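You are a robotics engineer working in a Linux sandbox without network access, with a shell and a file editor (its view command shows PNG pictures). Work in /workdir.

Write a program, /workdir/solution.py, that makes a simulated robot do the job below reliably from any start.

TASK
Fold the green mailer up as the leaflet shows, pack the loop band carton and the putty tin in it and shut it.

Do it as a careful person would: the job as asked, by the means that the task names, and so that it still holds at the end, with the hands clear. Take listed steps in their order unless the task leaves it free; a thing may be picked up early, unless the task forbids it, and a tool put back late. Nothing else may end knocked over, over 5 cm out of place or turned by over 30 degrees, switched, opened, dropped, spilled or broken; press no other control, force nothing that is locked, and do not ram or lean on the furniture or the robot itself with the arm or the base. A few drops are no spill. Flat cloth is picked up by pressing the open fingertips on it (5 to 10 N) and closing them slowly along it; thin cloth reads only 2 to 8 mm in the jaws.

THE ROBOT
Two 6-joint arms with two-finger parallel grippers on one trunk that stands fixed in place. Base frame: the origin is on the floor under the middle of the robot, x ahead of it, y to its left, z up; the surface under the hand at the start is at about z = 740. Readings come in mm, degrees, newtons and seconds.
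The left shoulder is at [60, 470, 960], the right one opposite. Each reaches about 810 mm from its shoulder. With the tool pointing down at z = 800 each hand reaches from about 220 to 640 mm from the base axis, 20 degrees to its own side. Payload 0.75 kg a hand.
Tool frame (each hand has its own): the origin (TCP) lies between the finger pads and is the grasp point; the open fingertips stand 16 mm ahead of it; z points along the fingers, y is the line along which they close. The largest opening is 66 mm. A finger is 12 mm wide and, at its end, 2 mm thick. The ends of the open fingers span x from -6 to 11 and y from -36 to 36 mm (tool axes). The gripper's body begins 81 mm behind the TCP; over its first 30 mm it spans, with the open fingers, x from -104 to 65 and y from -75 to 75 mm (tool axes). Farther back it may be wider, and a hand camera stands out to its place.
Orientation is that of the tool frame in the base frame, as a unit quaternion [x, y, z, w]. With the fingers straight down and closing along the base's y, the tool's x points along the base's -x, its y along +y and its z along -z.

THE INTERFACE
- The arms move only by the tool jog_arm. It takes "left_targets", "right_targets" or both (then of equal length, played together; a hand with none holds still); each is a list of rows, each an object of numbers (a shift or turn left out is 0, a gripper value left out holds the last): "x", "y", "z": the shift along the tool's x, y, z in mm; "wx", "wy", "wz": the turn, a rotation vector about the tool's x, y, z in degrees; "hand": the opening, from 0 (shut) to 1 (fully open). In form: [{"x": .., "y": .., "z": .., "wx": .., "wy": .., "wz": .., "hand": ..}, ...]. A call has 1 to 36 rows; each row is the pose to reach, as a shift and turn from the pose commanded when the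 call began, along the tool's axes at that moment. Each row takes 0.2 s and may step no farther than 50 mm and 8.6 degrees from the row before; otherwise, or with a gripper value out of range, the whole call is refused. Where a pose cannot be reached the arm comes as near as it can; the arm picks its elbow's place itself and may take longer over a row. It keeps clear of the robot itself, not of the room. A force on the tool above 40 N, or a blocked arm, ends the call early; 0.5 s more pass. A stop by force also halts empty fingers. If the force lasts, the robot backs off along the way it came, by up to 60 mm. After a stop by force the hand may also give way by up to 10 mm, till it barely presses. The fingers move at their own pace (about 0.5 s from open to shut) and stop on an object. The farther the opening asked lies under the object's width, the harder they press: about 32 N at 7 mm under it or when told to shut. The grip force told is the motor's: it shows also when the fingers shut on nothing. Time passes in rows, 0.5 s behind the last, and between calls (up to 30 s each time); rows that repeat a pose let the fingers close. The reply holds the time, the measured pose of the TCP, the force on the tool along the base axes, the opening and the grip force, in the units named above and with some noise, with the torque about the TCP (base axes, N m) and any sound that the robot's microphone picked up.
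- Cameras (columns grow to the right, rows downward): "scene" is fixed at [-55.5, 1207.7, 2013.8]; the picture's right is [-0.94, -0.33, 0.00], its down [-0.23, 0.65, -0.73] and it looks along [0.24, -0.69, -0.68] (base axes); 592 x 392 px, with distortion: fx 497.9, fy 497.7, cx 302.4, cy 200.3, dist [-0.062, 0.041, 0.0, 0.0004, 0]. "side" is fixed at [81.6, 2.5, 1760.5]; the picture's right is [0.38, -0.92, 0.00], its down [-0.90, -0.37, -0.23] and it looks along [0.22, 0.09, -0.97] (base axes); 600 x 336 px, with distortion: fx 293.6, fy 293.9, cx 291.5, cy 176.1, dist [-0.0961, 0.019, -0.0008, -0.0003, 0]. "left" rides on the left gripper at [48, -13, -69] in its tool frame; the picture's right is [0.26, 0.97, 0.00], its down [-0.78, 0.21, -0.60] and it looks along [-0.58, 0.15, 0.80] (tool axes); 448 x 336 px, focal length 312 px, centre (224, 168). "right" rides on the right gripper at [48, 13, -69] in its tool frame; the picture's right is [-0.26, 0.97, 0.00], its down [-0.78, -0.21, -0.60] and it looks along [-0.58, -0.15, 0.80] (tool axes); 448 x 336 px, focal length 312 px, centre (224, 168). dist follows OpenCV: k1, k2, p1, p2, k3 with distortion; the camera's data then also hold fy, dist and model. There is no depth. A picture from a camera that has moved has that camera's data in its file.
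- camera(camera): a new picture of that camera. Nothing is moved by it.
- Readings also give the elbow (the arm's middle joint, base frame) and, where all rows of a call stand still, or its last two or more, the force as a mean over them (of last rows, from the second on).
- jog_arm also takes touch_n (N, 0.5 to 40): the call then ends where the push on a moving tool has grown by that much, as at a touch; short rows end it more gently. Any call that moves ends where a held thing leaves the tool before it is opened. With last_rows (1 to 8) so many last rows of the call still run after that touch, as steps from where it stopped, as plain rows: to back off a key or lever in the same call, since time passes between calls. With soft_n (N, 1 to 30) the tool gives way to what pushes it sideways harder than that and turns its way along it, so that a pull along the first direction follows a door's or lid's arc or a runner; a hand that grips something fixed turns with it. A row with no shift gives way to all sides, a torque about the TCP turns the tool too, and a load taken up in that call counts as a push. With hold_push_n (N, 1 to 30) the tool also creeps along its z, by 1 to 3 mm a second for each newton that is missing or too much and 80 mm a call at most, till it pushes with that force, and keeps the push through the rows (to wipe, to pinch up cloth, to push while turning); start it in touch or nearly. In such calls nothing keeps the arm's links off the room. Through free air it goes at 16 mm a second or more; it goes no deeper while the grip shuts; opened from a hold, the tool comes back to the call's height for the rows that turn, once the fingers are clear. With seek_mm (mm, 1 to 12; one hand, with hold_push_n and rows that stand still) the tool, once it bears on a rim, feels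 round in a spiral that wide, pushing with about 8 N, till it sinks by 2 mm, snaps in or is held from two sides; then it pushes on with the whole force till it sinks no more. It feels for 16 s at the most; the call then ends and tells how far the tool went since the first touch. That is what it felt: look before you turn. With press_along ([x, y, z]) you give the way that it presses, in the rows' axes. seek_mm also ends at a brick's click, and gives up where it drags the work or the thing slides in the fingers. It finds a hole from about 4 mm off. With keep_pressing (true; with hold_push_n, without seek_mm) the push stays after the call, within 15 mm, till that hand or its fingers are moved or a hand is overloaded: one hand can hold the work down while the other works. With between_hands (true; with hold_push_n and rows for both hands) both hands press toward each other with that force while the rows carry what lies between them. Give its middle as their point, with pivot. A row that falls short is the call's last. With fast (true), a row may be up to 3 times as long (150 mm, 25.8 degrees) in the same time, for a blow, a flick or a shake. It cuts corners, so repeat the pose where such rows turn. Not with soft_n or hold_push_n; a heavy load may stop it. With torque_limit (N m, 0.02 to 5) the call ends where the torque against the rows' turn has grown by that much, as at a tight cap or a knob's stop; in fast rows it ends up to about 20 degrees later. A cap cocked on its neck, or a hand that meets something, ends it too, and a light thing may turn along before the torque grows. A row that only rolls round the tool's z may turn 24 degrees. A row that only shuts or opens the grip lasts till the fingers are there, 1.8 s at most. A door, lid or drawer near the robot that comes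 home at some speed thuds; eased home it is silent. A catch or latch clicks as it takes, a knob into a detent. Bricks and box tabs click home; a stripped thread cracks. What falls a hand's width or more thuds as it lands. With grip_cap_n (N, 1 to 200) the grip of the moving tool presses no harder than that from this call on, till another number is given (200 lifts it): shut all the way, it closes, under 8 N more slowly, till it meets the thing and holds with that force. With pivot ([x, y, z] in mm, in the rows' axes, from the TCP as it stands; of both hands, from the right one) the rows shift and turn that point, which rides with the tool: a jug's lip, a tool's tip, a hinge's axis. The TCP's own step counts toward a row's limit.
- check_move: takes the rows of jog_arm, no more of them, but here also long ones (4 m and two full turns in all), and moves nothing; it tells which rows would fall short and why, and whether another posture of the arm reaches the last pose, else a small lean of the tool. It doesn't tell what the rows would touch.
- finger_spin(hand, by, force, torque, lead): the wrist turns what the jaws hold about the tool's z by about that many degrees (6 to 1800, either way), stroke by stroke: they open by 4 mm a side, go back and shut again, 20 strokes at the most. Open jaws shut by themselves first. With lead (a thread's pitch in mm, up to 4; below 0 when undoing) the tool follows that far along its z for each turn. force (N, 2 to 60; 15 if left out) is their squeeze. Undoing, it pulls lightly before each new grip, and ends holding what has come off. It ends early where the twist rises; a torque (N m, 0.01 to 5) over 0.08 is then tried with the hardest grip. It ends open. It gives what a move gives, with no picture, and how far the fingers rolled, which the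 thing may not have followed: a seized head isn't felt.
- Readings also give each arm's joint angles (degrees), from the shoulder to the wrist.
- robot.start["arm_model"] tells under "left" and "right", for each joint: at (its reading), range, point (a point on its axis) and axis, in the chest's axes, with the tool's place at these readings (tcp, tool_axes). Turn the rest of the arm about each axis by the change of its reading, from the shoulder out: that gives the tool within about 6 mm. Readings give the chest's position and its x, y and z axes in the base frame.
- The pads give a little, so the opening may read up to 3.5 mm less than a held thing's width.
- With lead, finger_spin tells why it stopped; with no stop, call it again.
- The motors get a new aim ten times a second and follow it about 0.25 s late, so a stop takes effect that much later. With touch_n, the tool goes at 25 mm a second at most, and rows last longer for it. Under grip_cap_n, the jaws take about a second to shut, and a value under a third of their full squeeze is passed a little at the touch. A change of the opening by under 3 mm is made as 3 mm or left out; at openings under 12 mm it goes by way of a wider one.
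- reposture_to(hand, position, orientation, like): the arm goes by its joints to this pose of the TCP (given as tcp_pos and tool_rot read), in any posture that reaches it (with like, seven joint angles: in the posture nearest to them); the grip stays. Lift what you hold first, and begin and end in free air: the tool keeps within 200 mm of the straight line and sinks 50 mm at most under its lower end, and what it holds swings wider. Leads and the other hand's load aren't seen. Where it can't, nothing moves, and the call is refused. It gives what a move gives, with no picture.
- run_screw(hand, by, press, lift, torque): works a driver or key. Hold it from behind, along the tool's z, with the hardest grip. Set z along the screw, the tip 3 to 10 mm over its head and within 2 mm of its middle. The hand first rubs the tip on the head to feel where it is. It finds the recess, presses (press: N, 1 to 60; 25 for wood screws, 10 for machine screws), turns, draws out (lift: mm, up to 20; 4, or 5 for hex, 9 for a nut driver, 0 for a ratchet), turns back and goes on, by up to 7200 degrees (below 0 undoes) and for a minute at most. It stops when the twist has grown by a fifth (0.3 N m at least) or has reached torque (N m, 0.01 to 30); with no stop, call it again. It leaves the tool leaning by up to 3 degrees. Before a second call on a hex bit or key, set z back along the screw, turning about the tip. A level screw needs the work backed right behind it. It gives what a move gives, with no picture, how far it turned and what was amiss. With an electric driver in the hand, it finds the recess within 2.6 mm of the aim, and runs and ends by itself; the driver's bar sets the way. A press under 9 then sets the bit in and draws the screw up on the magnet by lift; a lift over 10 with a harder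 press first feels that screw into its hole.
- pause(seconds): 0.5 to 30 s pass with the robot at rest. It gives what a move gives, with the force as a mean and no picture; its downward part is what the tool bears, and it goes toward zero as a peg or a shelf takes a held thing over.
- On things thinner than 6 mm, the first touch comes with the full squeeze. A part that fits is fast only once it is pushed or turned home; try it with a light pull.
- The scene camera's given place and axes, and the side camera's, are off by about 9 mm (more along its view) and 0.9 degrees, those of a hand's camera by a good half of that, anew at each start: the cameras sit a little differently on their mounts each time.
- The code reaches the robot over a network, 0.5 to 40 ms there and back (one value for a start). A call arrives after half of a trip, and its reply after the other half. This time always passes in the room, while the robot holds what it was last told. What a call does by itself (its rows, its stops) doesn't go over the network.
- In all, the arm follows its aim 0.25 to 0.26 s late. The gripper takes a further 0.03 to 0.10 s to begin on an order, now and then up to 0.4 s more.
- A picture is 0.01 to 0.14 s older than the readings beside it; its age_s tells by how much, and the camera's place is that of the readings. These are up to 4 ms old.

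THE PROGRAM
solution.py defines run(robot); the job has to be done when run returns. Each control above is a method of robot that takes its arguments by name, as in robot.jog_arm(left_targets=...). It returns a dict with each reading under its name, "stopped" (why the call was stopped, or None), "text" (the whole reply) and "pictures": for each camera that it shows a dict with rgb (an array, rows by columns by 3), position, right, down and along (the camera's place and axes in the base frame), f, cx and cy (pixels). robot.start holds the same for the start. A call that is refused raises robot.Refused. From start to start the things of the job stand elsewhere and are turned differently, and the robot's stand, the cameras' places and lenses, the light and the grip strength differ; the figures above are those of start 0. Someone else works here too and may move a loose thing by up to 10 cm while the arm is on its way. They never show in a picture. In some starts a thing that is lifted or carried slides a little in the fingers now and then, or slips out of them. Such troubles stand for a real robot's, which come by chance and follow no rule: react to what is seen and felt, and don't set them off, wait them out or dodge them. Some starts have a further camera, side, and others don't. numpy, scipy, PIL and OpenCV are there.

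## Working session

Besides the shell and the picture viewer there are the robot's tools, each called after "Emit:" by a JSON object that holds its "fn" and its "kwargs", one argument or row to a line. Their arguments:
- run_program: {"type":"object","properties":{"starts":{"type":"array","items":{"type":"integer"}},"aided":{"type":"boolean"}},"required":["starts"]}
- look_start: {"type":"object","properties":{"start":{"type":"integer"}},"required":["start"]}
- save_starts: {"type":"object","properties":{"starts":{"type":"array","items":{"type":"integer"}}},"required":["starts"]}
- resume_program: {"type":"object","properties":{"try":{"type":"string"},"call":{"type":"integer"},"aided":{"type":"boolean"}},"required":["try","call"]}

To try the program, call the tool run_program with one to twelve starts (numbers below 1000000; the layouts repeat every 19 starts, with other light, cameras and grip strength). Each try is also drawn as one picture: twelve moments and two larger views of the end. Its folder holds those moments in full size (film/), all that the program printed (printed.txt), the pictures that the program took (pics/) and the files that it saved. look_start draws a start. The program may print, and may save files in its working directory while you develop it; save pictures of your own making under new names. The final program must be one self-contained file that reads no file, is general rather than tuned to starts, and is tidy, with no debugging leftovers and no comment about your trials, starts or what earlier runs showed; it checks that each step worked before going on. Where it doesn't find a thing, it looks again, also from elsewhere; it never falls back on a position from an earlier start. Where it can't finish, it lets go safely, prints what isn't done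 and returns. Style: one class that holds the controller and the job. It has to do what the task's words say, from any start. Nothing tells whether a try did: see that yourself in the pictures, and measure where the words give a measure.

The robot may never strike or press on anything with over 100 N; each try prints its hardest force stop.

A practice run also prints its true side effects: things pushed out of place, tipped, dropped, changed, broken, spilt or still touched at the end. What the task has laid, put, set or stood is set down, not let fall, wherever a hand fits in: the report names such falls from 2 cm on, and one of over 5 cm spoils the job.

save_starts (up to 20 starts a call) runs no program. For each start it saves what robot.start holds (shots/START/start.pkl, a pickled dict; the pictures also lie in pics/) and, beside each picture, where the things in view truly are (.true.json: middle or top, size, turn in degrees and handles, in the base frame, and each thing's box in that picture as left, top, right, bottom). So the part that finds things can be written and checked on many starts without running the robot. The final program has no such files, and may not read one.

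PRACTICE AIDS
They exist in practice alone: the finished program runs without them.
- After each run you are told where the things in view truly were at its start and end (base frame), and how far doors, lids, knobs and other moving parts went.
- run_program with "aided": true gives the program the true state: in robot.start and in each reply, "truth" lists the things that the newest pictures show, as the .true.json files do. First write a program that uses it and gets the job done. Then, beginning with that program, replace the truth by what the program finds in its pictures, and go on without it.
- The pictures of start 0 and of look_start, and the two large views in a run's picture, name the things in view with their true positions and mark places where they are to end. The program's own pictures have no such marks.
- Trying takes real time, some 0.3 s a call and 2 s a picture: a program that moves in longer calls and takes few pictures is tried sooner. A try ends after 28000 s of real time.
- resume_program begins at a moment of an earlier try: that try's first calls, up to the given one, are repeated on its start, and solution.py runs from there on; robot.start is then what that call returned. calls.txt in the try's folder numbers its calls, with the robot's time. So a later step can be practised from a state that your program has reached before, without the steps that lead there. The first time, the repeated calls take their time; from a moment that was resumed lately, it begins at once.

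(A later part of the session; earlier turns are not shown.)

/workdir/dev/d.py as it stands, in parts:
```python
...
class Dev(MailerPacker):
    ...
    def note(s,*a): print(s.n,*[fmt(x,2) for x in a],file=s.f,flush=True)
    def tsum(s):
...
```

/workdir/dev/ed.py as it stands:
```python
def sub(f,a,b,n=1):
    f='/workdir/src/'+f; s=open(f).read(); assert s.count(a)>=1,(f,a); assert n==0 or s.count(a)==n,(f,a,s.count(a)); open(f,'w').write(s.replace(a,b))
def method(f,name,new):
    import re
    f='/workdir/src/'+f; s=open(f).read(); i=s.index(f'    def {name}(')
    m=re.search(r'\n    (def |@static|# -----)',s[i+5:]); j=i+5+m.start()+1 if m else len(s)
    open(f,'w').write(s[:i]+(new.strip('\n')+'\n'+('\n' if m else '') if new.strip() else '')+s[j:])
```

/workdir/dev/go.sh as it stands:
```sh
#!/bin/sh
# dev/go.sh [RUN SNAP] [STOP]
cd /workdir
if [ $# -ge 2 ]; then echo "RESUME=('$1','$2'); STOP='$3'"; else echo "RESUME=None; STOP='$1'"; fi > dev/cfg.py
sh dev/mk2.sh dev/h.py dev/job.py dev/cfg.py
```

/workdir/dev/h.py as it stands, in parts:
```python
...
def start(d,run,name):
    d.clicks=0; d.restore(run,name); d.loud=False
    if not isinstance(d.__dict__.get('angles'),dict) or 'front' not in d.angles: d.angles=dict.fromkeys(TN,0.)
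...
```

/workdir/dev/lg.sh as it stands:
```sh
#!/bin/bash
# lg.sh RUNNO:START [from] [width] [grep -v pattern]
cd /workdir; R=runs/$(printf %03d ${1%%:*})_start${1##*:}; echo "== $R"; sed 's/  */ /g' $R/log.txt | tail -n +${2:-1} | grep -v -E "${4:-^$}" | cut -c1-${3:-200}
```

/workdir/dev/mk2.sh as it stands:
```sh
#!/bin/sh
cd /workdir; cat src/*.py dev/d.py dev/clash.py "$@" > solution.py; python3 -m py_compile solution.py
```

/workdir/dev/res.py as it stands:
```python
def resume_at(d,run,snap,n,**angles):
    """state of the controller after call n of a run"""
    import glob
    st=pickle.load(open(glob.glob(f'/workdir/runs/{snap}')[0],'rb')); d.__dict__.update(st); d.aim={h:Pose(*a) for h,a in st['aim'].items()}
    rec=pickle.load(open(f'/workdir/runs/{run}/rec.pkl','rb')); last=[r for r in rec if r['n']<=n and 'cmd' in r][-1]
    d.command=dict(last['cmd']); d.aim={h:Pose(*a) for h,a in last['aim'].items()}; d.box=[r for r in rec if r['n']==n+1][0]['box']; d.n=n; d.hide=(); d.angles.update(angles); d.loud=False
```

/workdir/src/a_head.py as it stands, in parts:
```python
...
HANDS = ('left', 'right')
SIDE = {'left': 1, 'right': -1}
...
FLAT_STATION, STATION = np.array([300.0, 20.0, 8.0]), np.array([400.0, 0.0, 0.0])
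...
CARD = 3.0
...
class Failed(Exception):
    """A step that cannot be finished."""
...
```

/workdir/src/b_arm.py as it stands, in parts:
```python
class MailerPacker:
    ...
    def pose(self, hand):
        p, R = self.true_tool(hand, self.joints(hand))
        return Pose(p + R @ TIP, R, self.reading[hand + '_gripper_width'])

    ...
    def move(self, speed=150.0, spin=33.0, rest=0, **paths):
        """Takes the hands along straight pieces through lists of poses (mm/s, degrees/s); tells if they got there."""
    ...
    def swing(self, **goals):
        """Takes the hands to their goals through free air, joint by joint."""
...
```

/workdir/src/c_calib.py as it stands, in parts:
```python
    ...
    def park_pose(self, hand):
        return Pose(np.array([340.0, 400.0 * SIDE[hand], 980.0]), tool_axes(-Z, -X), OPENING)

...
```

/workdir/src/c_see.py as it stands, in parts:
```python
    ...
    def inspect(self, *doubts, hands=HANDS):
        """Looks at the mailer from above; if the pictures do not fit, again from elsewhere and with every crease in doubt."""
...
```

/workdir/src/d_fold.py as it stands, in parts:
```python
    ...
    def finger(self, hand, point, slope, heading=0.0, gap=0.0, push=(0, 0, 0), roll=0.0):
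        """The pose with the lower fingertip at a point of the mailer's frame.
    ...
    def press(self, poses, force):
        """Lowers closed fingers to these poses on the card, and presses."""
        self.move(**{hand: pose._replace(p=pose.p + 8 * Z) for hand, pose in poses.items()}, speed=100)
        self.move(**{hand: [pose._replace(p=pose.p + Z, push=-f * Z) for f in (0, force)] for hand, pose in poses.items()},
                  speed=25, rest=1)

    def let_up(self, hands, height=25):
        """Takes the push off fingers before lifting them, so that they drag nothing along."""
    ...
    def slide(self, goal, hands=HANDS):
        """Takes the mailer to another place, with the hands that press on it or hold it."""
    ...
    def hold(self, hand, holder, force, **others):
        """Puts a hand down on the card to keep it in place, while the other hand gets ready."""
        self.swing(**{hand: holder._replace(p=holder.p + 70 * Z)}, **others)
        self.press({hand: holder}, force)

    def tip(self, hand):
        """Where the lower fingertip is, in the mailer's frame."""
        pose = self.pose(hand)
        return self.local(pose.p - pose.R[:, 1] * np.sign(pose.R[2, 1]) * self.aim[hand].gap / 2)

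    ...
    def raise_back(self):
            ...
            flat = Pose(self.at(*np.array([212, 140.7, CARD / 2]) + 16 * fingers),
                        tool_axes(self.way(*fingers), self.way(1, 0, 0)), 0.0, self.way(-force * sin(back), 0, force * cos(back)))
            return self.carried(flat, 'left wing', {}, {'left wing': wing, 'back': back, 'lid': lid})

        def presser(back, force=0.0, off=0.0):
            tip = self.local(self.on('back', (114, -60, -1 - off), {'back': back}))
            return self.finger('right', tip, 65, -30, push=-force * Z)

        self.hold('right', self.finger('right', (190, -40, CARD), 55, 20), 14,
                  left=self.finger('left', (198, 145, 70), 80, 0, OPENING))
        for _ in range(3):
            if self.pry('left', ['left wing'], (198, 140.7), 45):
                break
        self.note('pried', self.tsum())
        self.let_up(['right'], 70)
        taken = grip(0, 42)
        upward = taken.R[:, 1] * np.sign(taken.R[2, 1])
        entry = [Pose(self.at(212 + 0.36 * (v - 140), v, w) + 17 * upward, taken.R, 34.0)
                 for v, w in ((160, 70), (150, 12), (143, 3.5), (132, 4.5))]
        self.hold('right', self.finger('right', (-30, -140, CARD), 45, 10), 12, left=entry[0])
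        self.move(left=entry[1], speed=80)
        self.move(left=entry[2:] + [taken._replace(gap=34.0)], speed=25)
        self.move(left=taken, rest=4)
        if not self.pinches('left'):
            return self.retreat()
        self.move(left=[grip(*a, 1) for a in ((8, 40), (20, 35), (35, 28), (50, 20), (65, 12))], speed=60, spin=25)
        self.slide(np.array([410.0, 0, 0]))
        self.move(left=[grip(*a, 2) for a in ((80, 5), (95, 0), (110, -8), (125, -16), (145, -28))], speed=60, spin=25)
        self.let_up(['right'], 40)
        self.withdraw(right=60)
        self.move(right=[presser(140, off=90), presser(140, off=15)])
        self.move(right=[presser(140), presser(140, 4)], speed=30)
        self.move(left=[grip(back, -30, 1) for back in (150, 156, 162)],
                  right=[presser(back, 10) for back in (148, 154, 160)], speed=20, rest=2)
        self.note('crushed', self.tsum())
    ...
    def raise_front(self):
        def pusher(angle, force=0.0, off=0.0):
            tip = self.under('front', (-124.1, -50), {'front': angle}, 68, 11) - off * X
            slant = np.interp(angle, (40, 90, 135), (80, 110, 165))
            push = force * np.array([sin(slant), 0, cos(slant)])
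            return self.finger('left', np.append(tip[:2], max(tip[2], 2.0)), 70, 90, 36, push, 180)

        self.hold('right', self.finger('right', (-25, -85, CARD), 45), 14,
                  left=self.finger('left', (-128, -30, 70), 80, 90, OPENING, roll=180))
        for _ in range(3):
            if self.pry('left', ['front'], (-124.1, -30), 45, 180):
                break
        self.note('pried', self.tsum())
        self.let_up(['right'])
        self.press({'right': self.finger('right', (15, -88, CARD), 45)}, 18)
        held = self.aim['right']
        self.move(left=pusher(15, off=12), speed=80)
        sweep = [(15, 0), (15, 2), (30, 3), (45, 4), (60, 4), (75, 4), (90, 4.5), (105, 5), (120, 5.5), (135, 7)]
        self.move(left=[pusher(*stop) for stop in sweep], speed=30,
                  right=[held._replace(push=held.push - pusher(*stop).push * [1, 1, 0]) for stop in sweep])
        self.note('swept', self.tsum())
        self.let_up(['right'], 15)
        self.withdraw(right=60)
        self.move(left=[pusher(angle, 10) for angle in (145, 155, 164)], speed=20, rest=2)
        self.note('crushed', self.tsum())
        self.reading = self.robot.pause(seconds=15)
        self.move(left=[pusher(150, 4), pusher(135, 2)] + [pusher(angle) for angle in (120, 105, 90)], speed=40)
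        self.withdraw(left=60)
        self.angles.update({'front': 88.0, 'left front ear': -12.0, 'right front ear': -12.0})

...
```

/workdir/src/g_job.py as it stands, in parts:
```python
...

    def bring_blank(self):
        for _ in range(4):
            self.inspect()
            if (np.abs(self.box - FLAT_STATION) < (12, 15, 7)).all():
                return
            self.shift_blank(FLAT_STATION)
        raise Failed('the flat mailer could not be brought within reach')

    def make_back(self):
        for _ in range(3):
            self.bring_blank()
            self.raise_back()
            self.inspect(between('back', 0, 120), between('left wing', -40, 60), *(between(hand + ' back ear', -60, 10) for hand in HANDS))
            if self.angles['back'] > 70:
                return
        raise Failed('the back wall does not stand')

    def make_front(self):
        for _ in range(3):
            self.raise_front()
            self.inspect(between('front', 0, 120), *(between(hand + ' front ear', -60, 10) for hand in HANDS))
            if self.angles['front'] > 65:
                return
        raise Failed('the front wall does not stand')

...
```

Emit:
{"fn": "resume_program", "kwargs": {
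  "try": "058_start7",
  "call": 136,
  "aided": true
}}

```text
start 7: the program ran to its end; ended at 223 s after 5 calls; force stops 0; side effects: pack box left dust is still touched; pack box right side is still touched; picture: runs/059_start7/film.png
truly, at the start (base frame, mm): green mailer middle [256.0, 30.0, 741.0], turned -66.0 degrees; loop band carton middle [318.0, 348.0, 749.0], turned 154.0 degrees; green mailer inside top [260.0, 31.0, 743.0], turned -66.0 degrees; putty tin middle [349.0, -255.0, 749.0], turned 149.0 degrees; green mailer right wall top middle [324.0, -121.0, 741.0], turned to 0.0 degrees (shut 90.0, open 0.0); green mailer right outer wall middle [310.0, -89.0, 741.0], turned to 0.0 degrees (shut 90.0, open 0.0); green mailer right inner wall middle [338.0, -152.0, 741.0], turned to 0.0 degrees (shut 90.0, open 0.0); green mailer right back ear middle [390.0, -44.0, 741.0], turned to 0.0 degrees (shut 90.0, open 0.0); green mailer right front ear middle [223.0, -120.0, 741.0], turned to -0.0 degrees (shut 90.0, open 0.0); green mailer back wall middle [341.0, 68.0, 741.0], turned to -0.0 degrees (shut 90.0, open 0.0); green mailer right lid wing middle [470.0, 5.0, 741.0], turned to 0.0 degrees (shut 90.0, open 0.0); green mailer front wall middle [172.0, -8.0, 741.0], turned to 0.0 degrees (shut 90.0, open 0.0); green mailer left outer wall middle [203.0, 148.0, 741.0], turned to 0.0 degrees (shut 90.0, open 0.0); green mailer left back ear middle [289.0, 179.0, 741.0], turned to 0.0 degrees (shut 90.0, open 0.0); green mailer lid middle [424.0, 106.0, 741.0], turned to -0.0 degrees (shut 90.0, open 0.0); green mailer left wall top middle [188.0, 180.0, 741.0], turned to 0.0 degrees (shut 90.0, open 0.0)
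truly, at the end (base frame, mm): green mailer middle [396.0, -20.0, 762.0], turned -89.0 degrees; loop band carton middle [286.0, 420.0, 749.0], turned -180.0 degrees; green mailer inside top [400.0, -20.0, 763.0], turned -89.0 degrees; putty tin middle [580.0, -268.0, 749.0], turned 179.0 degrees; green mailer right wall top middle [398.0, -182.0, 792.0], turned to 0.6 degrees (shut 90.0, open 0.0); green mailer left lid wing middle [373.0, 100.0, 835.0], turned to -30.1 degrees (shut 90.0, open 0.0); green mailer right outer wall middle [397.0, -148.0, 784.0], turned to 2.8 degrees (shut 90.0, open 0.0); green mailer right inner wall middle [398.0, -216.0, 799.0], turned to -0.0 degrees (shut 90.0, open 0.0); green mailer right front ear middle [306.0, -142.0, 786.0], turned to 1.3 degrees (shut 90.0, open 0.0); green mailer right lid wing middle [368.0, -117.0, 861.0], turned to 1.3 degrees (shut 90.0, open 0.0); green mailer right back ear middle [439.0, -137.0, 802.0], turned to -6.0 degrees (shut 90.0, open 0.0); green mailer left outer wall middle [394.0, 108.0, 745.0], turned to 7.3 degrees (shut 90.0, open 0.0); green mailer left wall top middle [394.0, 143.0, 744.0], turned to 1.0 degrees (shut 90.0, open 0.0); green mailer left back ear middle [437.0, 104.0, 764.0], turned to -9.5 degrees (shut 90.0, open 0.0); green mailer left inner wall middle [394.0, 178.0, 744.0], turned to 0.8 degrees (shut 90.0, open 0.0); green mailer left front ear middle [302.0, 100.0, 747.0], turned to 1.2 degrees (shut 90.0, open 0.0)
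truly, parts that move: green mailer right wall top turns from 90 (shut) to 0 (open) degrees: 0 at the start, -0.1 to 0.6 on the way, 0.6 at the end; green mailer right outer wall turns from 90 (shut) to 0 (open) degrees: 0 at the start, -0.1 to 5.7 on the way, 2.8 at the end; green mailer right inner wall turns from 90 (shut) to 0 (open) degrees: 0 at the start, 0 to 0 on the way, -0 at the end; green mailer right back ear turns from 90 (shut) to 0 (open) degrees: 0 at the start, -7.6 to 1.4 on the way, -6 at the end; green mailer right front ear turns from 90 (shut) to 0 (open) degrees: -0 at the start, -0 to 2 on the way, 1.3 at the end; green mailer back wall turns from 90 (shut) to 0 (open) degrees: -0 at the start, -0 to 51.1 on the way, 51.1 at the end; green mailer right lid wing turns from 90 (shut) to 0 (open) degrees: 0 at the start, 0 to 1.3 on the way, 1.3 at the end; green mailer front wall turns from 90 (shut) to 0 (open) degrees: 0 at the start, 0 to 0 on the way, 0 at the end
```

```bash
cd /workdir; bash dev/lg.sh 59:7
```

```text
== runs/059_start7
136 start -31.89,-137.91,2.88 0.00 15.00 @401,-1,741 y0 t0 L:3.2 LLW:-26.5
137 unloaded -30.38,-138.28,4.56 0.00 15.60 @402,-2,742 y0 t0 L:3.5 LLW:-26.5
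138 up6 -29.45,-138.67,9.21 0.00 15.80 @403,-2,743 y1 t1 L:4 LLW:-27.3 RBE:-4.4 ROW:3.3
139 opened -29.21,-140.02,10.18 14.40 0.30 @402,-4,744 y1 t1 L:3.6 LBE:-2.1 LLW:-27.3 RBE:-2.7
140 up21 -29.41,-140.96,23.64 14.50 1.20 @402,-6,749 y1 t3 L:4.2 LBE:-3.8 LLW:-29.1 LOW:2.7 RBE:-7.6 ROW:5.7
141 withdrawn -35.20,-153.92,50.40 13.70 0.10 @396,-20,762 y1 t10 L:4 LBE:-9.5 LLW:-30.1 LOW:7.3 RBE:-6 ROW:2.8
```

```bash
cd /workdir; cat > dev/e36.py <<'E'
def main(d):
    start(d,'057_start7','aside'); d.hide=()
    for pt,slope,hd in (((15,-70),45,0),((190,-40),55,20),((20,-140),70,10),((20,-140),45,10)):
        p=d.finger('right',(*pt,CARD),slope,hd); d.hold('right',p,3); zs=[d.tip('right')[2]]
        for f in (8,13,18,24,30):
            d.move(right=d.aim['right']._replace(push=-f*Z),rest=2); zs.append(d.tip('right')[2])
        d.move(right=d.aim['right']._replace(push=-12*Z),rest=1); zs.append(d.tip('right')[2])
        b=d.box.copy()
        for dx in ((25,-15,0),(0,0,0)): d.slide(b+dx,['right']); zs.append(d.tip('right')[2])
        d.let_up(['right'],20); d.note(pt,slope,np.array(zs),d.tsum())
E
sh dev/mk2.sh dev/h.py dev/res.py dev/e36.py
```

```text
(no output)
```

Emit:
{"fn": "resume_program", "kwargs": {
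  "try": "057_start7",
  "call": 94,
  "aided": true
}}

```text
start 7: the program ran to its end; ended at 163 s after 21 calls; force stops 0; side effects: pack box is still touched; picture: runs/060_start7/film.png
truly, at the start (base frame, mm): green mailer middle [256.0, 30.0, 741.0], turned -66.0 degrees; loop band carton middle [318.0, 348.0, 749.0], turned 154.0 degrees; green mailer inside top [260.0, 31.0, 743.0], turned -66.0 degrees; putty tin middle [349.0, -255.0, 749.0], turned 149.0 degrees; green mailer right wall top middle [324.0, -121.0, 741.0], turned to 0.0 degrees (shut 90.0, open 0.0); green mailer right outer wall middle [310.0, -89.0, 741.0], turned to 0.0 degrees (shut 90.0, open 0.0); green mailer right inner wall middle [338.0, -152.0, 741.0], turned to 0.0 degrees (shut 90.0, open 0.0); green mailer right back ear middle [390.0, -44.0, 741.0], turned to 0.0 degrees (shut 90.0, open 0.0); green mailer right front ear middle [223.0, -120.0, 741.0], turned to -0.0 degrees (shut 90.0, open 0.0); green mailer back wall middle [341.0, 68.0, 741.0], turned to -0.0 degrees (shut 90.0, open 0.0); green mailer right lid wing middle [470.0, 5.0, 741.0], turned to 0.0 degrees (shut 90.0, open 0.0); green mailer front wall middle [172.0, -8.0, 741.0], turned to 0.0 degrees (shut 90.0, open 0.0); green mailer left outer wall middle [203.0, 148.0, 741.0], turned to 0.0 degrees (shut 90.0, open 0.0); green mailer left back ear middle [289.0, 179.0, 741.0], turned to 0.0 degrees (shut 90.0, open 0.0); green mailer lid middle [424.0, 106.0, 741.0], turned to -0.0 degrees (shut 90.0, open 0.0); green mailer left wall top middle [188.0, 180.0, 741.0], turned to 0.0 degrees (shut 90.0, open 0.0)
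truly, at the end (base frame, mm): green mailer middle [408.0, 141.0, 741.0], turned -83.0 degrees; loop band carton middle [286.0, 420.0, 749.0], turned -180.0 degrees; green mailer inside top [412.0, 141.0, 743.0], turned -83.0 degrees; putty tin middle [580.0, -268.0, 749.0], turned 179.0 degrees; green mailer right outer wall middle [424.0, 12.0, 742.0], turned to 0.1 degrees (shut 90.0, open 0.0); green mailer right back ear middle [513.0, 30.0, 748.0], turned to 0.0 degrees (shut 90.0, open 0.0); green mailer right wall top middle [428.0, -23.0, 742.0], turned to 0.0 degrees (shut 90.0, open 0.0); green mailer back wall middle [500.0, 152.0, 748.0], turned to 12.7 degrees (shut 90.0, open 0.0); green mailer right inner wall middle [432.0, -57.0, 742.0], turned to 0.0 degrees (shut 90.0, open 0.0); green mailer right front ear middle [332.0, 9.0, 743.0], turned to 1.1 degrees (shut 90.0, open 0.0); green mailer front wall middle [316.0, 130.0, 742.0], turned to 1.2 degrees (shut 90.0, open 0.0); green mailer right lid wing middle [599.0, 53.0, 779.0], turned to 0.0 degrees (shut 90.0, open 0.0); green mailer lid middle [585.0, 162.0, 779.0], turned to 10.6 degrees (shut 90.0, open 0.0); green mailer left back ear middle [484.0, 273.0, 748.0], turned to 0.6 degrees (shut 90.0, open 0.0); green mailer left outer wall middle [393.0, 270.0, 741.0], turned to -0.0 degrees (shut 90.0, open 0.0); green mailer left front ear middle [302.0, 252.0, 742.0], turned to 0.6 degrees (shut 90.0, open 0.0)
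truly, parts that move: green mailer right wall top turns from 90 (shut) to 0 (open) degrees: 0 at the start, 0 to 0 on the way, 0 at the end; green mailer right outer wall turns from 90 (shut) to 0 (open) degrees: 0 at the start, -2 to 0.1 on the way, 0.1 at the end; green mailer right inner wall turns from 90 (shut) to 0 (open) degrees: 0 at the start, 0 to 0 on the way, 0 at the end; green mailer right back ear turns from 90 (shut) to 0 (open) degrees: 0 at the start, 0 to 0 on the way, 0 at the end; green mailer right front ear turns from 90 (shut) to 0 (open) degrees: -0 at the start, -0 to 1.1 on the way, 1.1 at the end; green mailer back wall turns from 90 (shut) to 0 (open) degrees: -0 at the start, -0.5 to 12.7 on the way, 12.7 at the end; green mailer right lid wing turns from 90 (shut) to 0 (open) degrees: 0 at the start, 0 to 0 on the way, 0 at the end; green mailer front wall turns from 90 (shut) to 0 (open) degrees: 0 at the start, 0 to 3 on the way, 1.2 at the end
```

```bash
cd /workdir; bash dev/lg.sh 60:7
```

```text
== runs/060_start7
106 15,-70 45 3.57,3.37,3.37,3.27,3.37,3.17,3.07,2.98,2.83 @259,29,757 y24 t6 LOW:2.4
115 ~~~~^^^
 File "solution.py", line 1733, in main
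 for dx in ((25,-15,0),(0,0,0)): d.slide(b+dx,['right']); zs.append(d.tip('right')[2])
 ~~~~~~~^^^^^^^^^^^^^^^^
 File "solution.py", line 956, in slide
 self.move(**paths, speed=60, spin=15, rest=1)
 ~~~~~~~~~^^^^^^^^^^^^^^^^^^^^^^^^^^^^^^^^^^^^
 File "solution.py", line 503, in move
 plan = {hand: self.motor_rows(hand, poses) for hand, poses in rows.items()}
 ~~~~~~~~~~~~~~~^^^^^^^^^^^^^
 File "solution.py", line 521, in motor_rows
 raise Failed(f'the {hand} hand cannot reach {np.round(pose.p).tolist()}')
<run_path>.Failed: the right hand cannot reach [464.0, 68.0, 744.0]
```

```bash
cd /workdir; cat > dev/e36.py <<'E'
def main(d):
    start(d,'057_start7','aside'); d.hide=()
    FL,WA=(25,-65),(10,-135)
    def mail(): return [x for x in d.truth if x['name']=='green mailer'][0]
    for pt,slope,f,sl in ((FL,45,22,0),(WA,45,22,0),(FL,45,30,0),(FL,45,7,1),(WA,45,7,1),(WA,70,12,1),(WA,58,12,1),(FL,45,12,1),(WA,45,12,1),(WA,45,30,0)):
        p=d.finger('right',(*pt,CARD),slope,10); d.move(right=p._replace(p=p.p+20*Z)) if d.n>95 else d.swing(right=p._replace(p=p.p+50*Z))
        d.move(right=p._replace(p=p.p+5*Z),speed=100); d.move(right=p._replace(p=p.p+Z),speed=15); zs=[d.tip('right')[2]]
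        d.move(right=d.aim['right']._replace(push=-f*Z),rest=2); zs.append(d.tip('right')[2])
        b=d.box.copy()
        for dx in ((45,-5,0),(0,0,0))[:2*sl]: d.slide(b+dx,['right']); zs.append(d.tip('right')[2])
        d.let_up(['right'],16); t=d.tsum(); m=mail(); d.note(pt,slope,f,sl,np.array(zs),t)
        if m['centre'][2]>743 or d.ta.get('ROW',0)>3:
            d.move(right=d.aim['right']._replace(p=d.aim['right'].p-15*Z),speed=30)
            d.hold('left',d.finger('left',(35,20,CARD),58),12)
            for k in range(5):
                d.move(right=d.aim['right']._replace(p=d.aim['right'].p+12*Z),speed=40); d.note('  pull',d.tip('right')[2],d.reading['right_ft_force'],d.tsum())
            d.let_up(['left'],60); d.swing(left=d.park_pose('left'))
        d.tsum(); d.box=d.tbox+d.off
E
sh dev/mk2.sh dev/h.py dev/res.py dev/e36.py
```

```text
(no output)
```

Emit:
{"fn": "resume_program", "kwargs": {
  "try": "057_start7",
  "call": 94,
  "aided": true
}}

```text
start 7: the program ran to its end; ended at 371 s after 163 calls; force stops 2, the hardest at 40 N; side effects: pack box front is still touched; pack box right side is still touched; pack box right roll is still touched; picture: runs/061_start7/film.png
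truly, at the start (base frame, mm): green mailer middle [256.0, 30.0, 741.0], turned -66.0 degrees; loop band carton middle [318.0, 348.0, 749.0], turned 154.0 degrees; green mailer inside top [260.0, 31.0, 743.0], turned -66.0 degrees; putty tin middle [349.0, -255.0, 749.0], turned 149.0 degrees; green mailer right wall top middle [324.0, -121.0, 741.0], turned to 0.0 degrees (shut 90.0, open 0.0); green mailer right outer wall middle [310.0, -89.0, 741.0], turned to 0.0 degrees (shut 90.0, open 0.0); green mailer right inner wall middle [338.0, -152.0, 741.0], turned to 0.0 degrees (shut 90.0, open 0.0); green mailer right back ear middle [390.0, -44.0, 741.0], turned to 0.0 degrees (shut 90.0, open 0.0); green mailer right front ear middle [223.0, -120.0, 741.0], turned to -0.0 degrees (shut 90.0, open 0.0); green mailer back wall middle [341.0, 68.0, 741.0], turned to -0.0 degrees (shut 90.0, open 0.0); green mailer right lid wing middle [470.0, 5.0, 741.0], turned to 0.0 degrees (shut 90.0, open 0.0); green mailer front wall middle [172.0, -8.0, 741.0], turned to 0.0 degrees (shut 90.0, open 0.0); green mailer left outer wall middle [203.0, 148.0, 741.0], turned to 0.0 degrees (shut 90.0, open 0.0); green mailer left back ear middle [289.0, 179.0, 741.0], turned to 0.0 degrees (shut 90.0, open 0.0); green mailer lid middle [424.0, 106.0, 741.0], turned to -0.0 degrees (shut 90.0, open 0.0); green mailer left wall top middle [188.0, 180.0, 741.0], turned to 0.0 degrees (shut 90.0, open 0.0)
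truly, at the end (base frame, mm): green mailer middle [275.0, 128.0, 769.0], turned -75.0 degrees; loop band carton middle [286.0, 420.0, 749.0], turned -180.0 degrees; green mailer inside top [279.0, 130.0, 770.0], turned -75.0 degrees; putty tin middle [580.0, -268.0, 749.0], turned 179.0 degrees; green mailer right wall top middle [318.0, -25.0, 809.0], turned to -1.0 degrees (shut 90.0, open 0.0); green mailer right outer wall middle [309.0, 6.0, 797.0], turned to 10.1 degrees (shut 90.0, open 0.0); green mailer right inner wall middle [326.0, -56.0, 820.0], turned to 0.5 degrees (shut 90.0, open 0.0); green mailer right back ear middle [396.0, 37.0, 790.0], turned to 0.1 degrees (shut 90.0, open 0.0); green mailer right front ear middle [220.0, -13.0, 786.0], turned to 0.6 degrees (shut 90.0, open 0.0); green mailer back wall middle [365.0, 153.0, 769.0], turned to -0.4 degrees (shut 90.0, open 0.0); green mailer right lid wing middle [483.0, 73.0, 788.0], turned to 0.1 degrees (shut 90.0, open 0.0); green mailer front wall middle [187.0, 103.0, 764.0], turned to -7.5 degrees (shut 90.0, open 0.0); green mailer lid middle [453.0, 177.0, 769.0], turned to 0.4 degrees (shut 90.0, open 0.0); thumb nut middle [400.0, 425.0, 747.0], turned 180.0 degrees; thumb nut middle [400.0, 485.0, 747.0], turned 180.0 degrees; thumb nut middle [460.0, 425.0, 747.0], turned 180.0 degrees
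truly, parts that move: green mailer right wall top turns from 90 (shut) to 0 (open) degrees: 0 at the start, -1.2 to 0.8 on the way, -1 at the end; green mailer right outer wall turns from 90 (shut) to 0 (open) degrees: 0 at the start, -0.1 to 20.5 on the way, 10.1 at the end; green mailer right inner wall turns from 90 (shut) to 0 (open) degrees: 0 at the start, 0 to 0.5 on the way, 0.5 at the end; green mailer right back ear turns from 90 (shut) to 0 (open) degrees: 0 at the start, 0 to 0.1 on the way, 0.1 at the end; green mailer right front ear turns from 90 (shut) to 0 (open) degrees: -0 at the start, -7.9 to 0.7 on the way, 0.6 at the end; green mailer back wall turns from 90 (shut) to 0 (open) degrees: -0 at the start, -1.6 to 3.7 on the way, -0.4 at the end; green mailer right lid wing turns from 90 (shut) to 0 (open) degrees: 0 at the start, 0 to 0.1 on the way, 0.1 at the end; green mailer front wall turns from 90 (shut) to 0 (open) degrees: 0 at the start, -8.4 to 0.2 on the way, -7.5 at the end
```

```bash
cd /workdir; bash dev/lg.sh 61:7
```

```text
== runs/061_start7
99 25,-65 45 22 0 4.42,3.29 @256,30,742 y24 t0
104 10,-135 45 22 0 3.87,3.27 @257,30,750 y24 t3 ROW:3.3
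109 pull 14.30 7.50,9.60,-14.80 @258,29,742 y24 t1 ROW:16.2
110 pull 22.42 9.50,10.70,-18.80 @257,28,746 y24 t2 ROW:18.7
111 pull 30.51 12.20,13.20,-22.20 @257,26,750 y24 t4 LBE:3.6 LLW:2.9 LOW:3.8 ROW:16.8
112 pull 39.32 11.50,11.90,-25.70 @257,24,754 y24 t6 LBE:5.9 LLW:4.2 LOW:6.3 ROW:14.8
113 pull 48.33 13.60,13.70,-28.50 @258,21,758 y24 t9 BW:2.4 LBE:8.3 LLW:4.5 LOW:9 ROW:12.5
120 25,-65 45 30 0 5.36,3.13 @247,92,749 y23 t3 ROW:7.1
125 pull 14.81 7.50,11.80,-14.70 @246,91,742 y23 t0 ROW:17.6
126 pull 18.37 10.20,13.30,-22.00 @243,87,744 y23 t2 BW:2.3 ROW:20.4
127 pull 22.43 10.70,15.90,-27.90 @242,85,746 y23 t3 BW:3.2 ROW:20.3
129 aside r 25,-65,53 e -8.8,-2.2,-30.1 F -1,0,-2 g0 stopped in row 2 (right hand): the force on the tool passed its limit at 40 N (the readings are from after the @241,83,747 y23 t4 BW:3.5 ROW:20.3
129 pull 22.92 -0.80,0.10,-1.90 @241,83,747 y23 t4 BW:3.5 ROW:20.3
130 pull 27.10 9.50,9.90,-17.00 @240,81,749 y23 t4 BW:3.7 ROW:19.9
139 25,-65 45 7 1 6.58,3.24,2.90,2.81 @236,154,748 y21 t2 ROW:8.6
144 pull 16.61 7.10,9.20,-9.50 @236,154,746 y21 t2 ROW:9.1
145 pull 24.26 7.10,11.20,-14.20 @235,152,747 y21 t3 ROW:18.2
146 pull 28.12 9.70,14.80,-20.30 @234,148,749 y21 t4 BW:2.4 LBE:2.7 LOW:2.8 ROW:18
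147 pull 31.08 13.20,17.60,-27.40 @234,145,751 y21 t5 BW:2.8 LBE:3.4 LOW:3.5 ROW:17.8
149 aside r 28,-68,65 e -5.8,-5.1,-33.6 F -4,-1,-1 g0 stopped in row 2 (right hand): the force on the tool passed its limit at 40 N (the readings are from after the @233,144,751 y21 t5 BW:3.4 LBE:3.2 
149 pull 31.42 -3.40,-2.10,-0.80 @233,144,751 y21 t5 BW:3.4 LBE:3.2 LOW:3.3 ROW:17.9
158 10,-135 45 7 1 5.47,2.87,2.89,2.76 @243,146,748 y20 t2 ROW:8.6
163 pull 17.15 6.80,9.00,-9.30 @242,146,747 y20 t2 ROW:8.9
164 pull 28.43 6.80,9.90,-9.60 @242,145,752 y20 t4 ROW:9.5
165 pull 39.15 8.00,10.00,-11.20 @242,143,756 y20 t6 LBE:3.6 LOW:3.9 ROW:11.7
166 pull 45.39 9.30,13.20,-15.60 @241,141,757 y20 t8 BW:2.2 FW:-2.5 LBE:7.5 LOW:8.2 RFE:-7.6 ROW:11.9
167 pull 50.57 8.30,13.40,-22.00 @240,139,759 y20 t10 BW:2.2 FW:-6.3 LBE:9.1 LOW:9.8 RFE:-7.9 ROW:10.7
176 10,-135 70 12 1 6.05,2.84,2.69,2.71 @250,137,742 y19 t0 ROW:3.8
181 pull 17.23 7.40,11.80,-7.10 @250,137,742 y19 t0 ROW:3.8
182 pull 28.22 4.10,5.70,-7.00 @250,137,742 y19 t0 ROW:3.8
183 pull 39.75 0.40,-0.70,-8.10 @250,137,742 y19 t0 ROW:3.8
184 pull 53.91 1.50,2.10,-6.60 @250,137,742 y19 t0 ROW:3.8
185 pull 64.65 0.30,0.80,-6.80 @250,137,742 y19 t0 ROW:3.8
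194 10,-135 58 12 1 4.28,2.97,2.98,3.24 @258,139,742 y18 t0 ROW:3.9
199 pull 18.67 7.70,10.10,-7.90 @258,139,742 y18 t0 ROW:3.6
200 pull 28.39 6.00,8.90,-8.80 @258,139,742 y18 t0 ROW:3.6
201 pull 39.69 2.60,4.10,-8.20 @258,139,742 y18 t0 ROW:3.6
202 pull 50.27 0.20,-0.30,-8.30 @258,139,742 y18 t0 ROW:3.6
203 pull 64.23 -0.10,-0.10,-7.00 @258,139,742 y18 t0 ROW:3.6
212 25,-65 45 12 1 4.64,3.22,3.31,3.17 @264,140,741 y16 t0 ROW:5.1
217 pull 16.65 7.70,11.10,-9.30 @264,140,741 y16 t0 ROW:5.1
218 pull 28.24 6.90,11.50,-9.90 @264,140,741 y16 t0 ROW:5.1
219 pull 41.31 7.40,10.00,-7.80 @264,140,741 y16 t0 ROW:5.1
220 pull 53.85 8.50,11.40,-8.70 @264,140,741 y16 t0 ROW:5.1
221 pull 65.44 7.60,11.50,-6.90 @264,140,741 y16 t0 ROW:5.1
230 10,-135 45 12 1 4.96,3.41,3.41,3.54 @272,141,742 y15 t0 ROW:3.8
235 pull 17.76 5.40,8.80,-9.10 @272,141,742 y15 t0 ROW:3.6
236 pull 29.49 6.60,8.00,-8.90 @272,141,742 y15 t0 ROW:3.6
237 pull 41.33 6.90,8.10,-8.30 @272,141,742 y15 t0 ROW:3.6
238 pull 53.70 7.60,8.20,-8.00 @272,141,742 y15 t0 ROW:3.6
239 pull 64.05 4.30,5.50,-7.90 @272,141,742 y15 t0 ROW:3.6
246 10,-135 45 30 0 5.85,2.98 @272,140,749 y14 t3 ROW:8.1
251 pull 17.03 6.40,8.70,-9.10 @272,140,747 y15 t2 ROW:8.7
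252 pull 29.06 6.80,10.00,-8.80 @273,140,753 y14 t4 ROW:9.4
253 pull 38.17 3.20,5.20,-10.60 @271,137,756 y15 t6 BW:2.1 LBE:3.6 LOW:3.8 ROW:11.6
254 pull 44.62 9.90,13.50,-16.20 @270,135,757 y15 t8 BW:2.5 FW:-2.4 LBE:7.2 LOW:7.8 ROW:12.4
255 pull 50.79 11.20,16.90,-22.60 @270,133,760 y15 t10 BW:2.7 FW:-6.2 LBE:8.9 LOW:9.6 ROW:11
```

```bash
cd /workdir
cat > dev/e36.py <<'E'
def main(d):
    def mail(): return [x for x in d.truth if x['name']=='green mailer'][0]
    if d.reading['t']>300:
        start(d,'049_start16','box'); d.hide=('LFE','RFE','LBE','RBE','LOW','ROW','FW','BW','L','LLW')
        for hand,v,slope,f in (('left',92.5,60,24),('left',92.5,60,31),('right',94.5,50,22),('right',94.5,50,31),('right',92.5,60,31)):
            d.clicks=0; d.hold(hand,d.finger(hand,(-5,v*SIDE[hand],68),slope,10),f); z=d.tip(hand); d.let_up([hand],20); d.note(hand,v,slope,f,z,d.clicks,d.tsum())
            if mail()['centre'][2]>744: return
        return
    start(d,'057_start7','aside'); d.hide=(); WA=(10,-135)
    def P(slope,w): return d.finger('right',(*WA,w),slope,10)
    d.swing(right=P(70,50))
    for slope,f in ((70,22),(58,22),(70,30),(45,15),(85,30),(58,30),(45,18),(45,22)):
        d.move(right=[P(slope,20),P(slope,8)],speed=100); d.move(right=[P(slope,4),P(slope,4)._replace(push=-f*Z)],speed=15,rest=2); z=d.tip('right')[2]
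        d.let_up(['right'],16); d.note(slope,f,z,d.tsum())
        for steep in (70,85):
            if mail()['centre'][2]>743:
                d.move(right=[P(slope,5),P(steep,5),P(steep,20)],speed=40,rest=1); d.note('  turned',steep,d.tsum())
        if mail()['centre'][2]>743: return
E
sh dev/mk2.sh dev/h.py dev/res.py dev/e36.py
```

```text
(no output)
```

Emit:
{"fn": "resume_program", "kwargs": {
  "try": "057_start7",
  "call": 94,
  "aided": true
}}

```text
start 7: the program ran to its end; ended at 173 s after 26 calls; force stops 0; side effects: none; picture: runs/062_start7/film.png
truly, at the start (base frame, mm): green mailer middle [256.0, 30.0, 741.0], turned -66.0 degrees; loop band carton middle [318.0, 348.0, 749.0], turned 154.0 degrees; green mailer inside top [260.0, 31.0, 743.0], turned -66.0 degrees; putty tin middle [349.0, -255.0, 749.0], turned 149.0 degrees; green mailer right wall top middle [324.0, -121.0, 741.0], turned to 0.0 degrees (shut 90.0, open 0.0); green mailer right outer wall middle [310.0, -89.0, 741.0], turned to 0.0 degrees (shut 90.0, open 0.0); green mailer right inner wall middle [338.0, -152.0, 741.0], turned to 0.0 degrees (shut 90.0, open 0.0); green mailer right back ear middle [390.0, -44.0, 741.0], turned to 0.0 degrees (shut 90.0, open 0.0); green mailer right front ear middle [223.0, -120.0, 741.0], turned to -0.0 degrees (shut 90.0, open 0.0); green mailer back wall middle [341.0, 68.0, 741.0], turned to -0.0 degrees (shut 90.0, open 0.0); green mailer right lid wing middle [470.0, 5.0, 741.0], turned to 0.0 degrees (shut 90.0, open 0.0); green mailer front wall middle [172.0, -8.0, 741.0], turned to 0.0 degrees (shut 90.0, open 0.0); green mailer left outer wall middle [203.0, 148.0, 741.0], turned to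 0.0 degrees (shut 90.0, open 0.0); green mailer left back ear middle [289.0, 179.0, 741.0], turned to 0.0 degrees (shut 90.0, open 0.0); green mailer lid middle [424.0, 106.0, 741.0], turned to -0.0 degrees (shut 90.0, open 0.0); green mailer left wall top middle [188.0, 180.0, 741.0], turned to 0.0 degrees (shut 90.0, open 0.0)
truly, at the end (base frame, mm): green mailer middle [257.0, 30.0, 742.0], turned -66.0 degrees; loop band carton middle [286.0, 420.0, 749.0], turned -180.0 degrees; green mailer inside top [260.0, 31.0, 743.0], turned -66.0 degrees; putty tin middle [580.0, -268.0, 749.0], turned 179.0 degrees; green mailer right outer wall middle [310.0, -89.0, 741.0], turned to -0.0 degrees (shut 90.0, open 0.0); green mailer right wall top middle [324.0, -121.0, 742.0], turned to 0.8 degrees (shut 90.0, open 0.0); green mailer right inner wall middle [338.0, -152.0, 742.0], turned to -0.0 degrees (shut 90.0, open 0.0); green mailer right back ear middle [391.0, -44.0, 742.0], turned to 0.0 degrees (shut 90.0, open 0.0); green mailer right front ear middle [223.0, -120.0, 742.0], turned to 0.0 degrees (shut 90.0, open 0.0); green mailer back wall middle [342.0, 68.0, 741.0], turned to 0.0 degrees (shut 90.0, open 0.0); green mailer right lid wing middle [471.0, 5.0, 742.0], turned to 0.0 degrees (shut 90.0, open 0.0); green mailer front wall middle [172.0, -8.0, 742.0], turned to 0.0 degrees (shut 90.0, open 0.0); green mailer lid middle [425.0, 105.0, 742.0], turned to 0.1 degrees (shut 90.0, open 0.0); green mailer left outer wall middle [204.0, 148.0, 742.0], turned to 0.4 degrees (shut 90.0, open 0.0); green mailer left back ear middle [290.0, 179.0, 742.0], turned to 1.2 degrees (shut 90.0, open 0.0); green mailer tuck flap middle [505.0, 141.0, 742.0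], turned to -0.0 degrees (shut 90.0, open 0.0)
truly, parts that move: green mailer right wall top turns from 90 (shut) to 0 (open) degrees: 0 at the start, 0 to 0.8 on the way, 0.8 at the end; green mailer right outer wall turns from 90 (shut) to 0 (open) degrees: 0 at the start, -0.1 to 3.1 on the way, -0 at the end; green mailer right inner wall turns from 90 (shut) to 0 (open) degrees: 0 at the start, 0 to 0 on the way, -0 at the end; green mailer right back ear turns from 90 (shut) to 0 (open) degrees: 0 at the start, 0 to 0 on the way, 0 at the end; green mailer right front ear turns from 90 (shut) to 0 (open) degrees: -0 at the start, -0 to -0 on the way, 0 at the end; green mailer back wall turns from 90 (shut) to 0 (open) degrees: -0 at the start, -0 to 0.3 on the way, 0 at the end; green mailer right lid wing turns from 90 (shut) to 0 (open) degrees: 0 at the start, 0 to 0 on the way, 0 at the end; green mailer front wall turns from 90 (shut) to 0 (open) degrees: 0 at the start, 0 to 0 on the way, 0 at the end
```

Emit:
{"fn": "resume_program", "kwargs": {
  "try": "049_start16",
  "call": 285,
  "aided": true
}}

```text
start 16: the program ran to its end; ended at 631 s after 20 calls; force stops 0; side effects: none; picture: runs/063_start16/film.png
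truly, at the start (base frame, mm): green mailer middle [311.0, -11.0, 741.0], turned -88.0 degrees; loop band carton middle [234.0, 358.0, 749.0], turned -5.0 degrees; green mailer inside top [315.0, -11.0, 743.0], turned -88.0 degrees; putty tin middle [430.0, -255.0, 749.0], turned 87.0 degrees; green mailer right outer wall middle [314.0, -141.0, 741.0], turned to 0.0 degrees (shut 90.0, open 0.0); green mailer right back ear middle [406.0, -131.0, 741.0], turned to 0.0 degrees (shut 90.0, open 0.0); green mailer right wall top middle [315.0, -176.0, 741.0], turned to 0.0 degrees (shut 90.0, open 0.0); green mailer back wall middle [404.0, -8.0, 741.0], turned to -0.0 degrees (shut 90.0, open 0.0); green mailer right inner wall middle [316.0, -210.0, 741.0], turned to 0.0 degrees (shut 90.0, open 0.0); green mailer right front ear middle [222.0, -136.0, 741.0], turned to -0.0 degrees (shut 90.0, open 0.0); green mailer front wall middle [218.0, -13.0, 741.0], turned to 0.0 degrees (shut 90.0, open 0.0); green mailer left outer wall middle [307.0, 119.0, 741.0], turned to 0.0 degrees (shut 90.0, open 0.0); green mailer left wall top middle [306.0, 154.0, 741.0], turned to 0.0 degrees (shut 90.0, open 0.0); green mailer left back ear middle [399.0, 114.0, 741.0], turned to 0.0 degrees (shut 90.0, open 0.0); green mailer left inner wall middle [305.0, 188.0, 741.0], turned to 0.0 degrees (shut 90.0, open 0.0); green mailer right lid wing middle [499.0, -116.0, 741.0], turned to 0.0 degrees (shut 90.0, open 0.0)
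truly, at the end (base frame, mm): green mailer middle [388.0, -3.0, 742.0], turned -91.0 degrees; loop band carton middle [234.0, 358.0, 749.0], turned -5.0 degrees; green mailer inside top [392.0, -3.0, 743.0], turned -91.0 degrees; putty tin middle [432.0, -265.0, 749.0], turned 86.0 degrees; green mailer right wall top middle [387.0, -98.0, 804.0], turned to 95.0 degrees (shut 90.0, open 0.0); green mailer left wall top middle [389.0, 92.0, 805.0], turned to 83.4 degrees (shut 90.0, open 0.0); green mailer left lid wing middle [449.0, 106.0, 865.0], turned to -5.5 degrees (shut 90.0, open 0.0); green mailer right lid wing middle [444.0, -114.0, 865.0], turned to 0.0 degrees (shut 90.0, open 0.0); green mailer right outer wall middle [387.0, -102.0, 773.0], turned to 89.6 degrees (shut 90.0, open 0.0); green mailer right inner wall middle [387.0, -95.0, 773.0], turned to 85.4 degrees (shut 90.0, open 0.0); green mailer left outer wall middle [389.0, 95.0, 773.0], turned to 89.6 degrees (shut 90.0, open 0.0); green mailer left inner wall middle [389.0, 88.0, 774.0], turned to 95.9 degrees (shut 90.0, open 0.0); green mailer left front ear middle [354.0, 92.0, 772.0], turned to 89.5 degrees (shut 90.0, open 0.0); green mailer left back ear middle [423.0, 91.0, 772.0], turned to 89.5 degrees (shut 90.0, open 0.0); green mailer lid middle [445.0, -4.0, 864.0], turned to 5.2 degrees (shut 90.0, open 0.0); green mailer front wall middle [326.0, -3.0, 773.0], turned to 89.3 degrees (shut 90.0, open 0.0)
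truly, parts that move: green mailer right outer wall turns from 90 (shut) to 0 (open) degrees: 0 at the start, 0 to 89.6 on the way, 89.6 at the end; green mailer right back ear turns from 90 (shut) to 0 (open) degrees: 0 at the start, 0 to 0 on the way, 0 at the end; green mailer right wall top turns from 90 (shut) to 0 (open) degrees: 0 at the start, 0 to 95 on the way, 95 at the end; green mailer back wall turns from 90 (shut) to 0 (open) degrees: -0 at the start, -0 to 89.3 on the way, 89.3 at the end; green mailer right inner wall turns from 90 (shut) to 0 (open) degrees: 0 at the start, 0 to 92.7 on the way, 85.4 at the end; green mailer right front ear turns from 90 (shut) to 0 (open) degrees: -0 at the start, -0 to 89.5 on the way, 89.5 at the end; green mailer front wall turns from 90 (shut) to 0 (open) degrees: 0 at the start, 0 to 89.3 on the way, 89.3 at the end; green mailer left outer wall turns from 90 (shut) to 0 (open) degrees: 0 at the start, 0 to 90 on the way, 89.6 at the end
```

```bash
cd /workdir; bash dev/lg.sh 62:7; bash dev/lg.sh 63:16
```

```text
== runs/062_start7
98 70 22 2.75 @256,30,742 y24 t0
101 58 22 3.32 @256,29,742 y24 t0
104 70 30 3.10 @256,29,742 y24 t0
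107 45 15 3.67 @256,29,742 y24 t0
110 85 30 2.90 @256,29,742 y24 t0
113 58 30 3.23 @256,30,742 y24 t0
116 45 18 3.57 @256,30,742 y24 t0
119 45 22 3.36 @258,30,750 y24 t3 ROW:3.1
120 turned 70 @257,30,742 y24 t0
== runs/063_start16
288 l -5,92,69 e 1.2,1.0,-1.8 F 3,-2,25 g0 heard: click, click @388,2,742 y0 t0 LIW:97.3 LWT:81.9 RIW:92.7 RWT:86.7
289 left 92.50 60 24 -3.85,93.46,67.17 2 @388,2,741 y0 t0 LIW:96.5 LWT:82.8 RIW:92.7 RWT:86.7
293 left 92.50 60 31 -5.51,94.39,66.97 0 @388,2,741 y0 t0 LIW:95.9 LWT:83.4 RIW:92.7 RWT:86.7
297 right 94.50 50 22 -4.70,-96.22,67.06 0 @389,2,741 y0 t0 LIW:95.9 LWT:83.4 RIW:92.7 RWT:86.7
301 right 94.50 50 31 -4.40,-96.65,66.92 0 @389,0,741 y0 t0 LIW:95.9 LWT:83.4 RIW:89.8 RWT:89.5
305 right 92.50 60 31 -6.70,-93.36,63.94 0 @388,-3,742 y-1 t0 LIW:95.9 LWT:83.4 RIW:85.4 RWT:95
```

```bash
cd /workdir
python3 - <<'E'
exec(open('/workdir/dev/ed.py').read())
sub('d_fold.py',"self.finger('right', (-30, -140, CARD), 45, 10), 12,","self.finger('right', (-30, -147, CARD), 51, 10), 8,")
sub('d_fold.py',"self.finger('right', (190, -40, CARD), 55, 20), 14,","self.finger('right', (190, -40, CARD), 58, 20), 13,")
sub('d_fold.py',"self.finger('right', (-25, -85, CARD), 45), 14,","self.finger('right', (-25, -85, CARD), 48), 13,")
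sub('d_fold.py',"self.finger('right', (15, -88, CARD), 45)}, 18)","self.finger('right', (12, -86, CARD), 47)}, 14)")
sub('d_fold.py',"self.slide(np.array([410.0, 0, 0]))","self.slide(STATION + (10, 0, 0))")
method('d_fold.py','shift_blank','''
    def shift_mailer(self, goal):
        u, v, slope = (52, 75, 58) if self.angles['back'] < 30 else (-25, 82, 52)
        poses = {hand: self.finger(hand, (u, v * SIDE[hand], CARD), slope) for hand in HANDS}
        self.swing(**{hand: pose._replace(p=pose.p + 80 * Z) for hand, pose in poses.items()})
        self.press(poses, 7)
        self.slide(goal)
        self.let_up(HANDS, 60)
''')
method('g_job.py','bring_blank','''
    def bring(self, goal):
        """Slides the mailer to where both hands can work on it."""
        for _ in range(4):
            if (np.abs(self.box - goal) < (14, 18, 7)).all():
                return
            self.shift_mailer(goal + (0, 0, np.clip(goal[2] - self.box[2], -4, 4)))
            self.inspect()
        raise Failed('the mailer could not be brought within reach')
''')
sub('g_job.py','''        for _ in range(3):
            self.bring_blank()
''','''        self.inspect()
        for _ in range(3):
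            self.bring(FLAT_STATION)
''')
sub('g_job.py','''            self.raise_front()
''','''            self.bring(STATION + (10, 0, 0))
            self.raise_front()
''')
E
sh dev/go.sh; timeout 570 python3 dev/fake.py 7 4 | cut -c1-130
```

```text
calls 389 pics 68 sim s 808 cpu 44
388 SNAP shut
389 SNAP end
```

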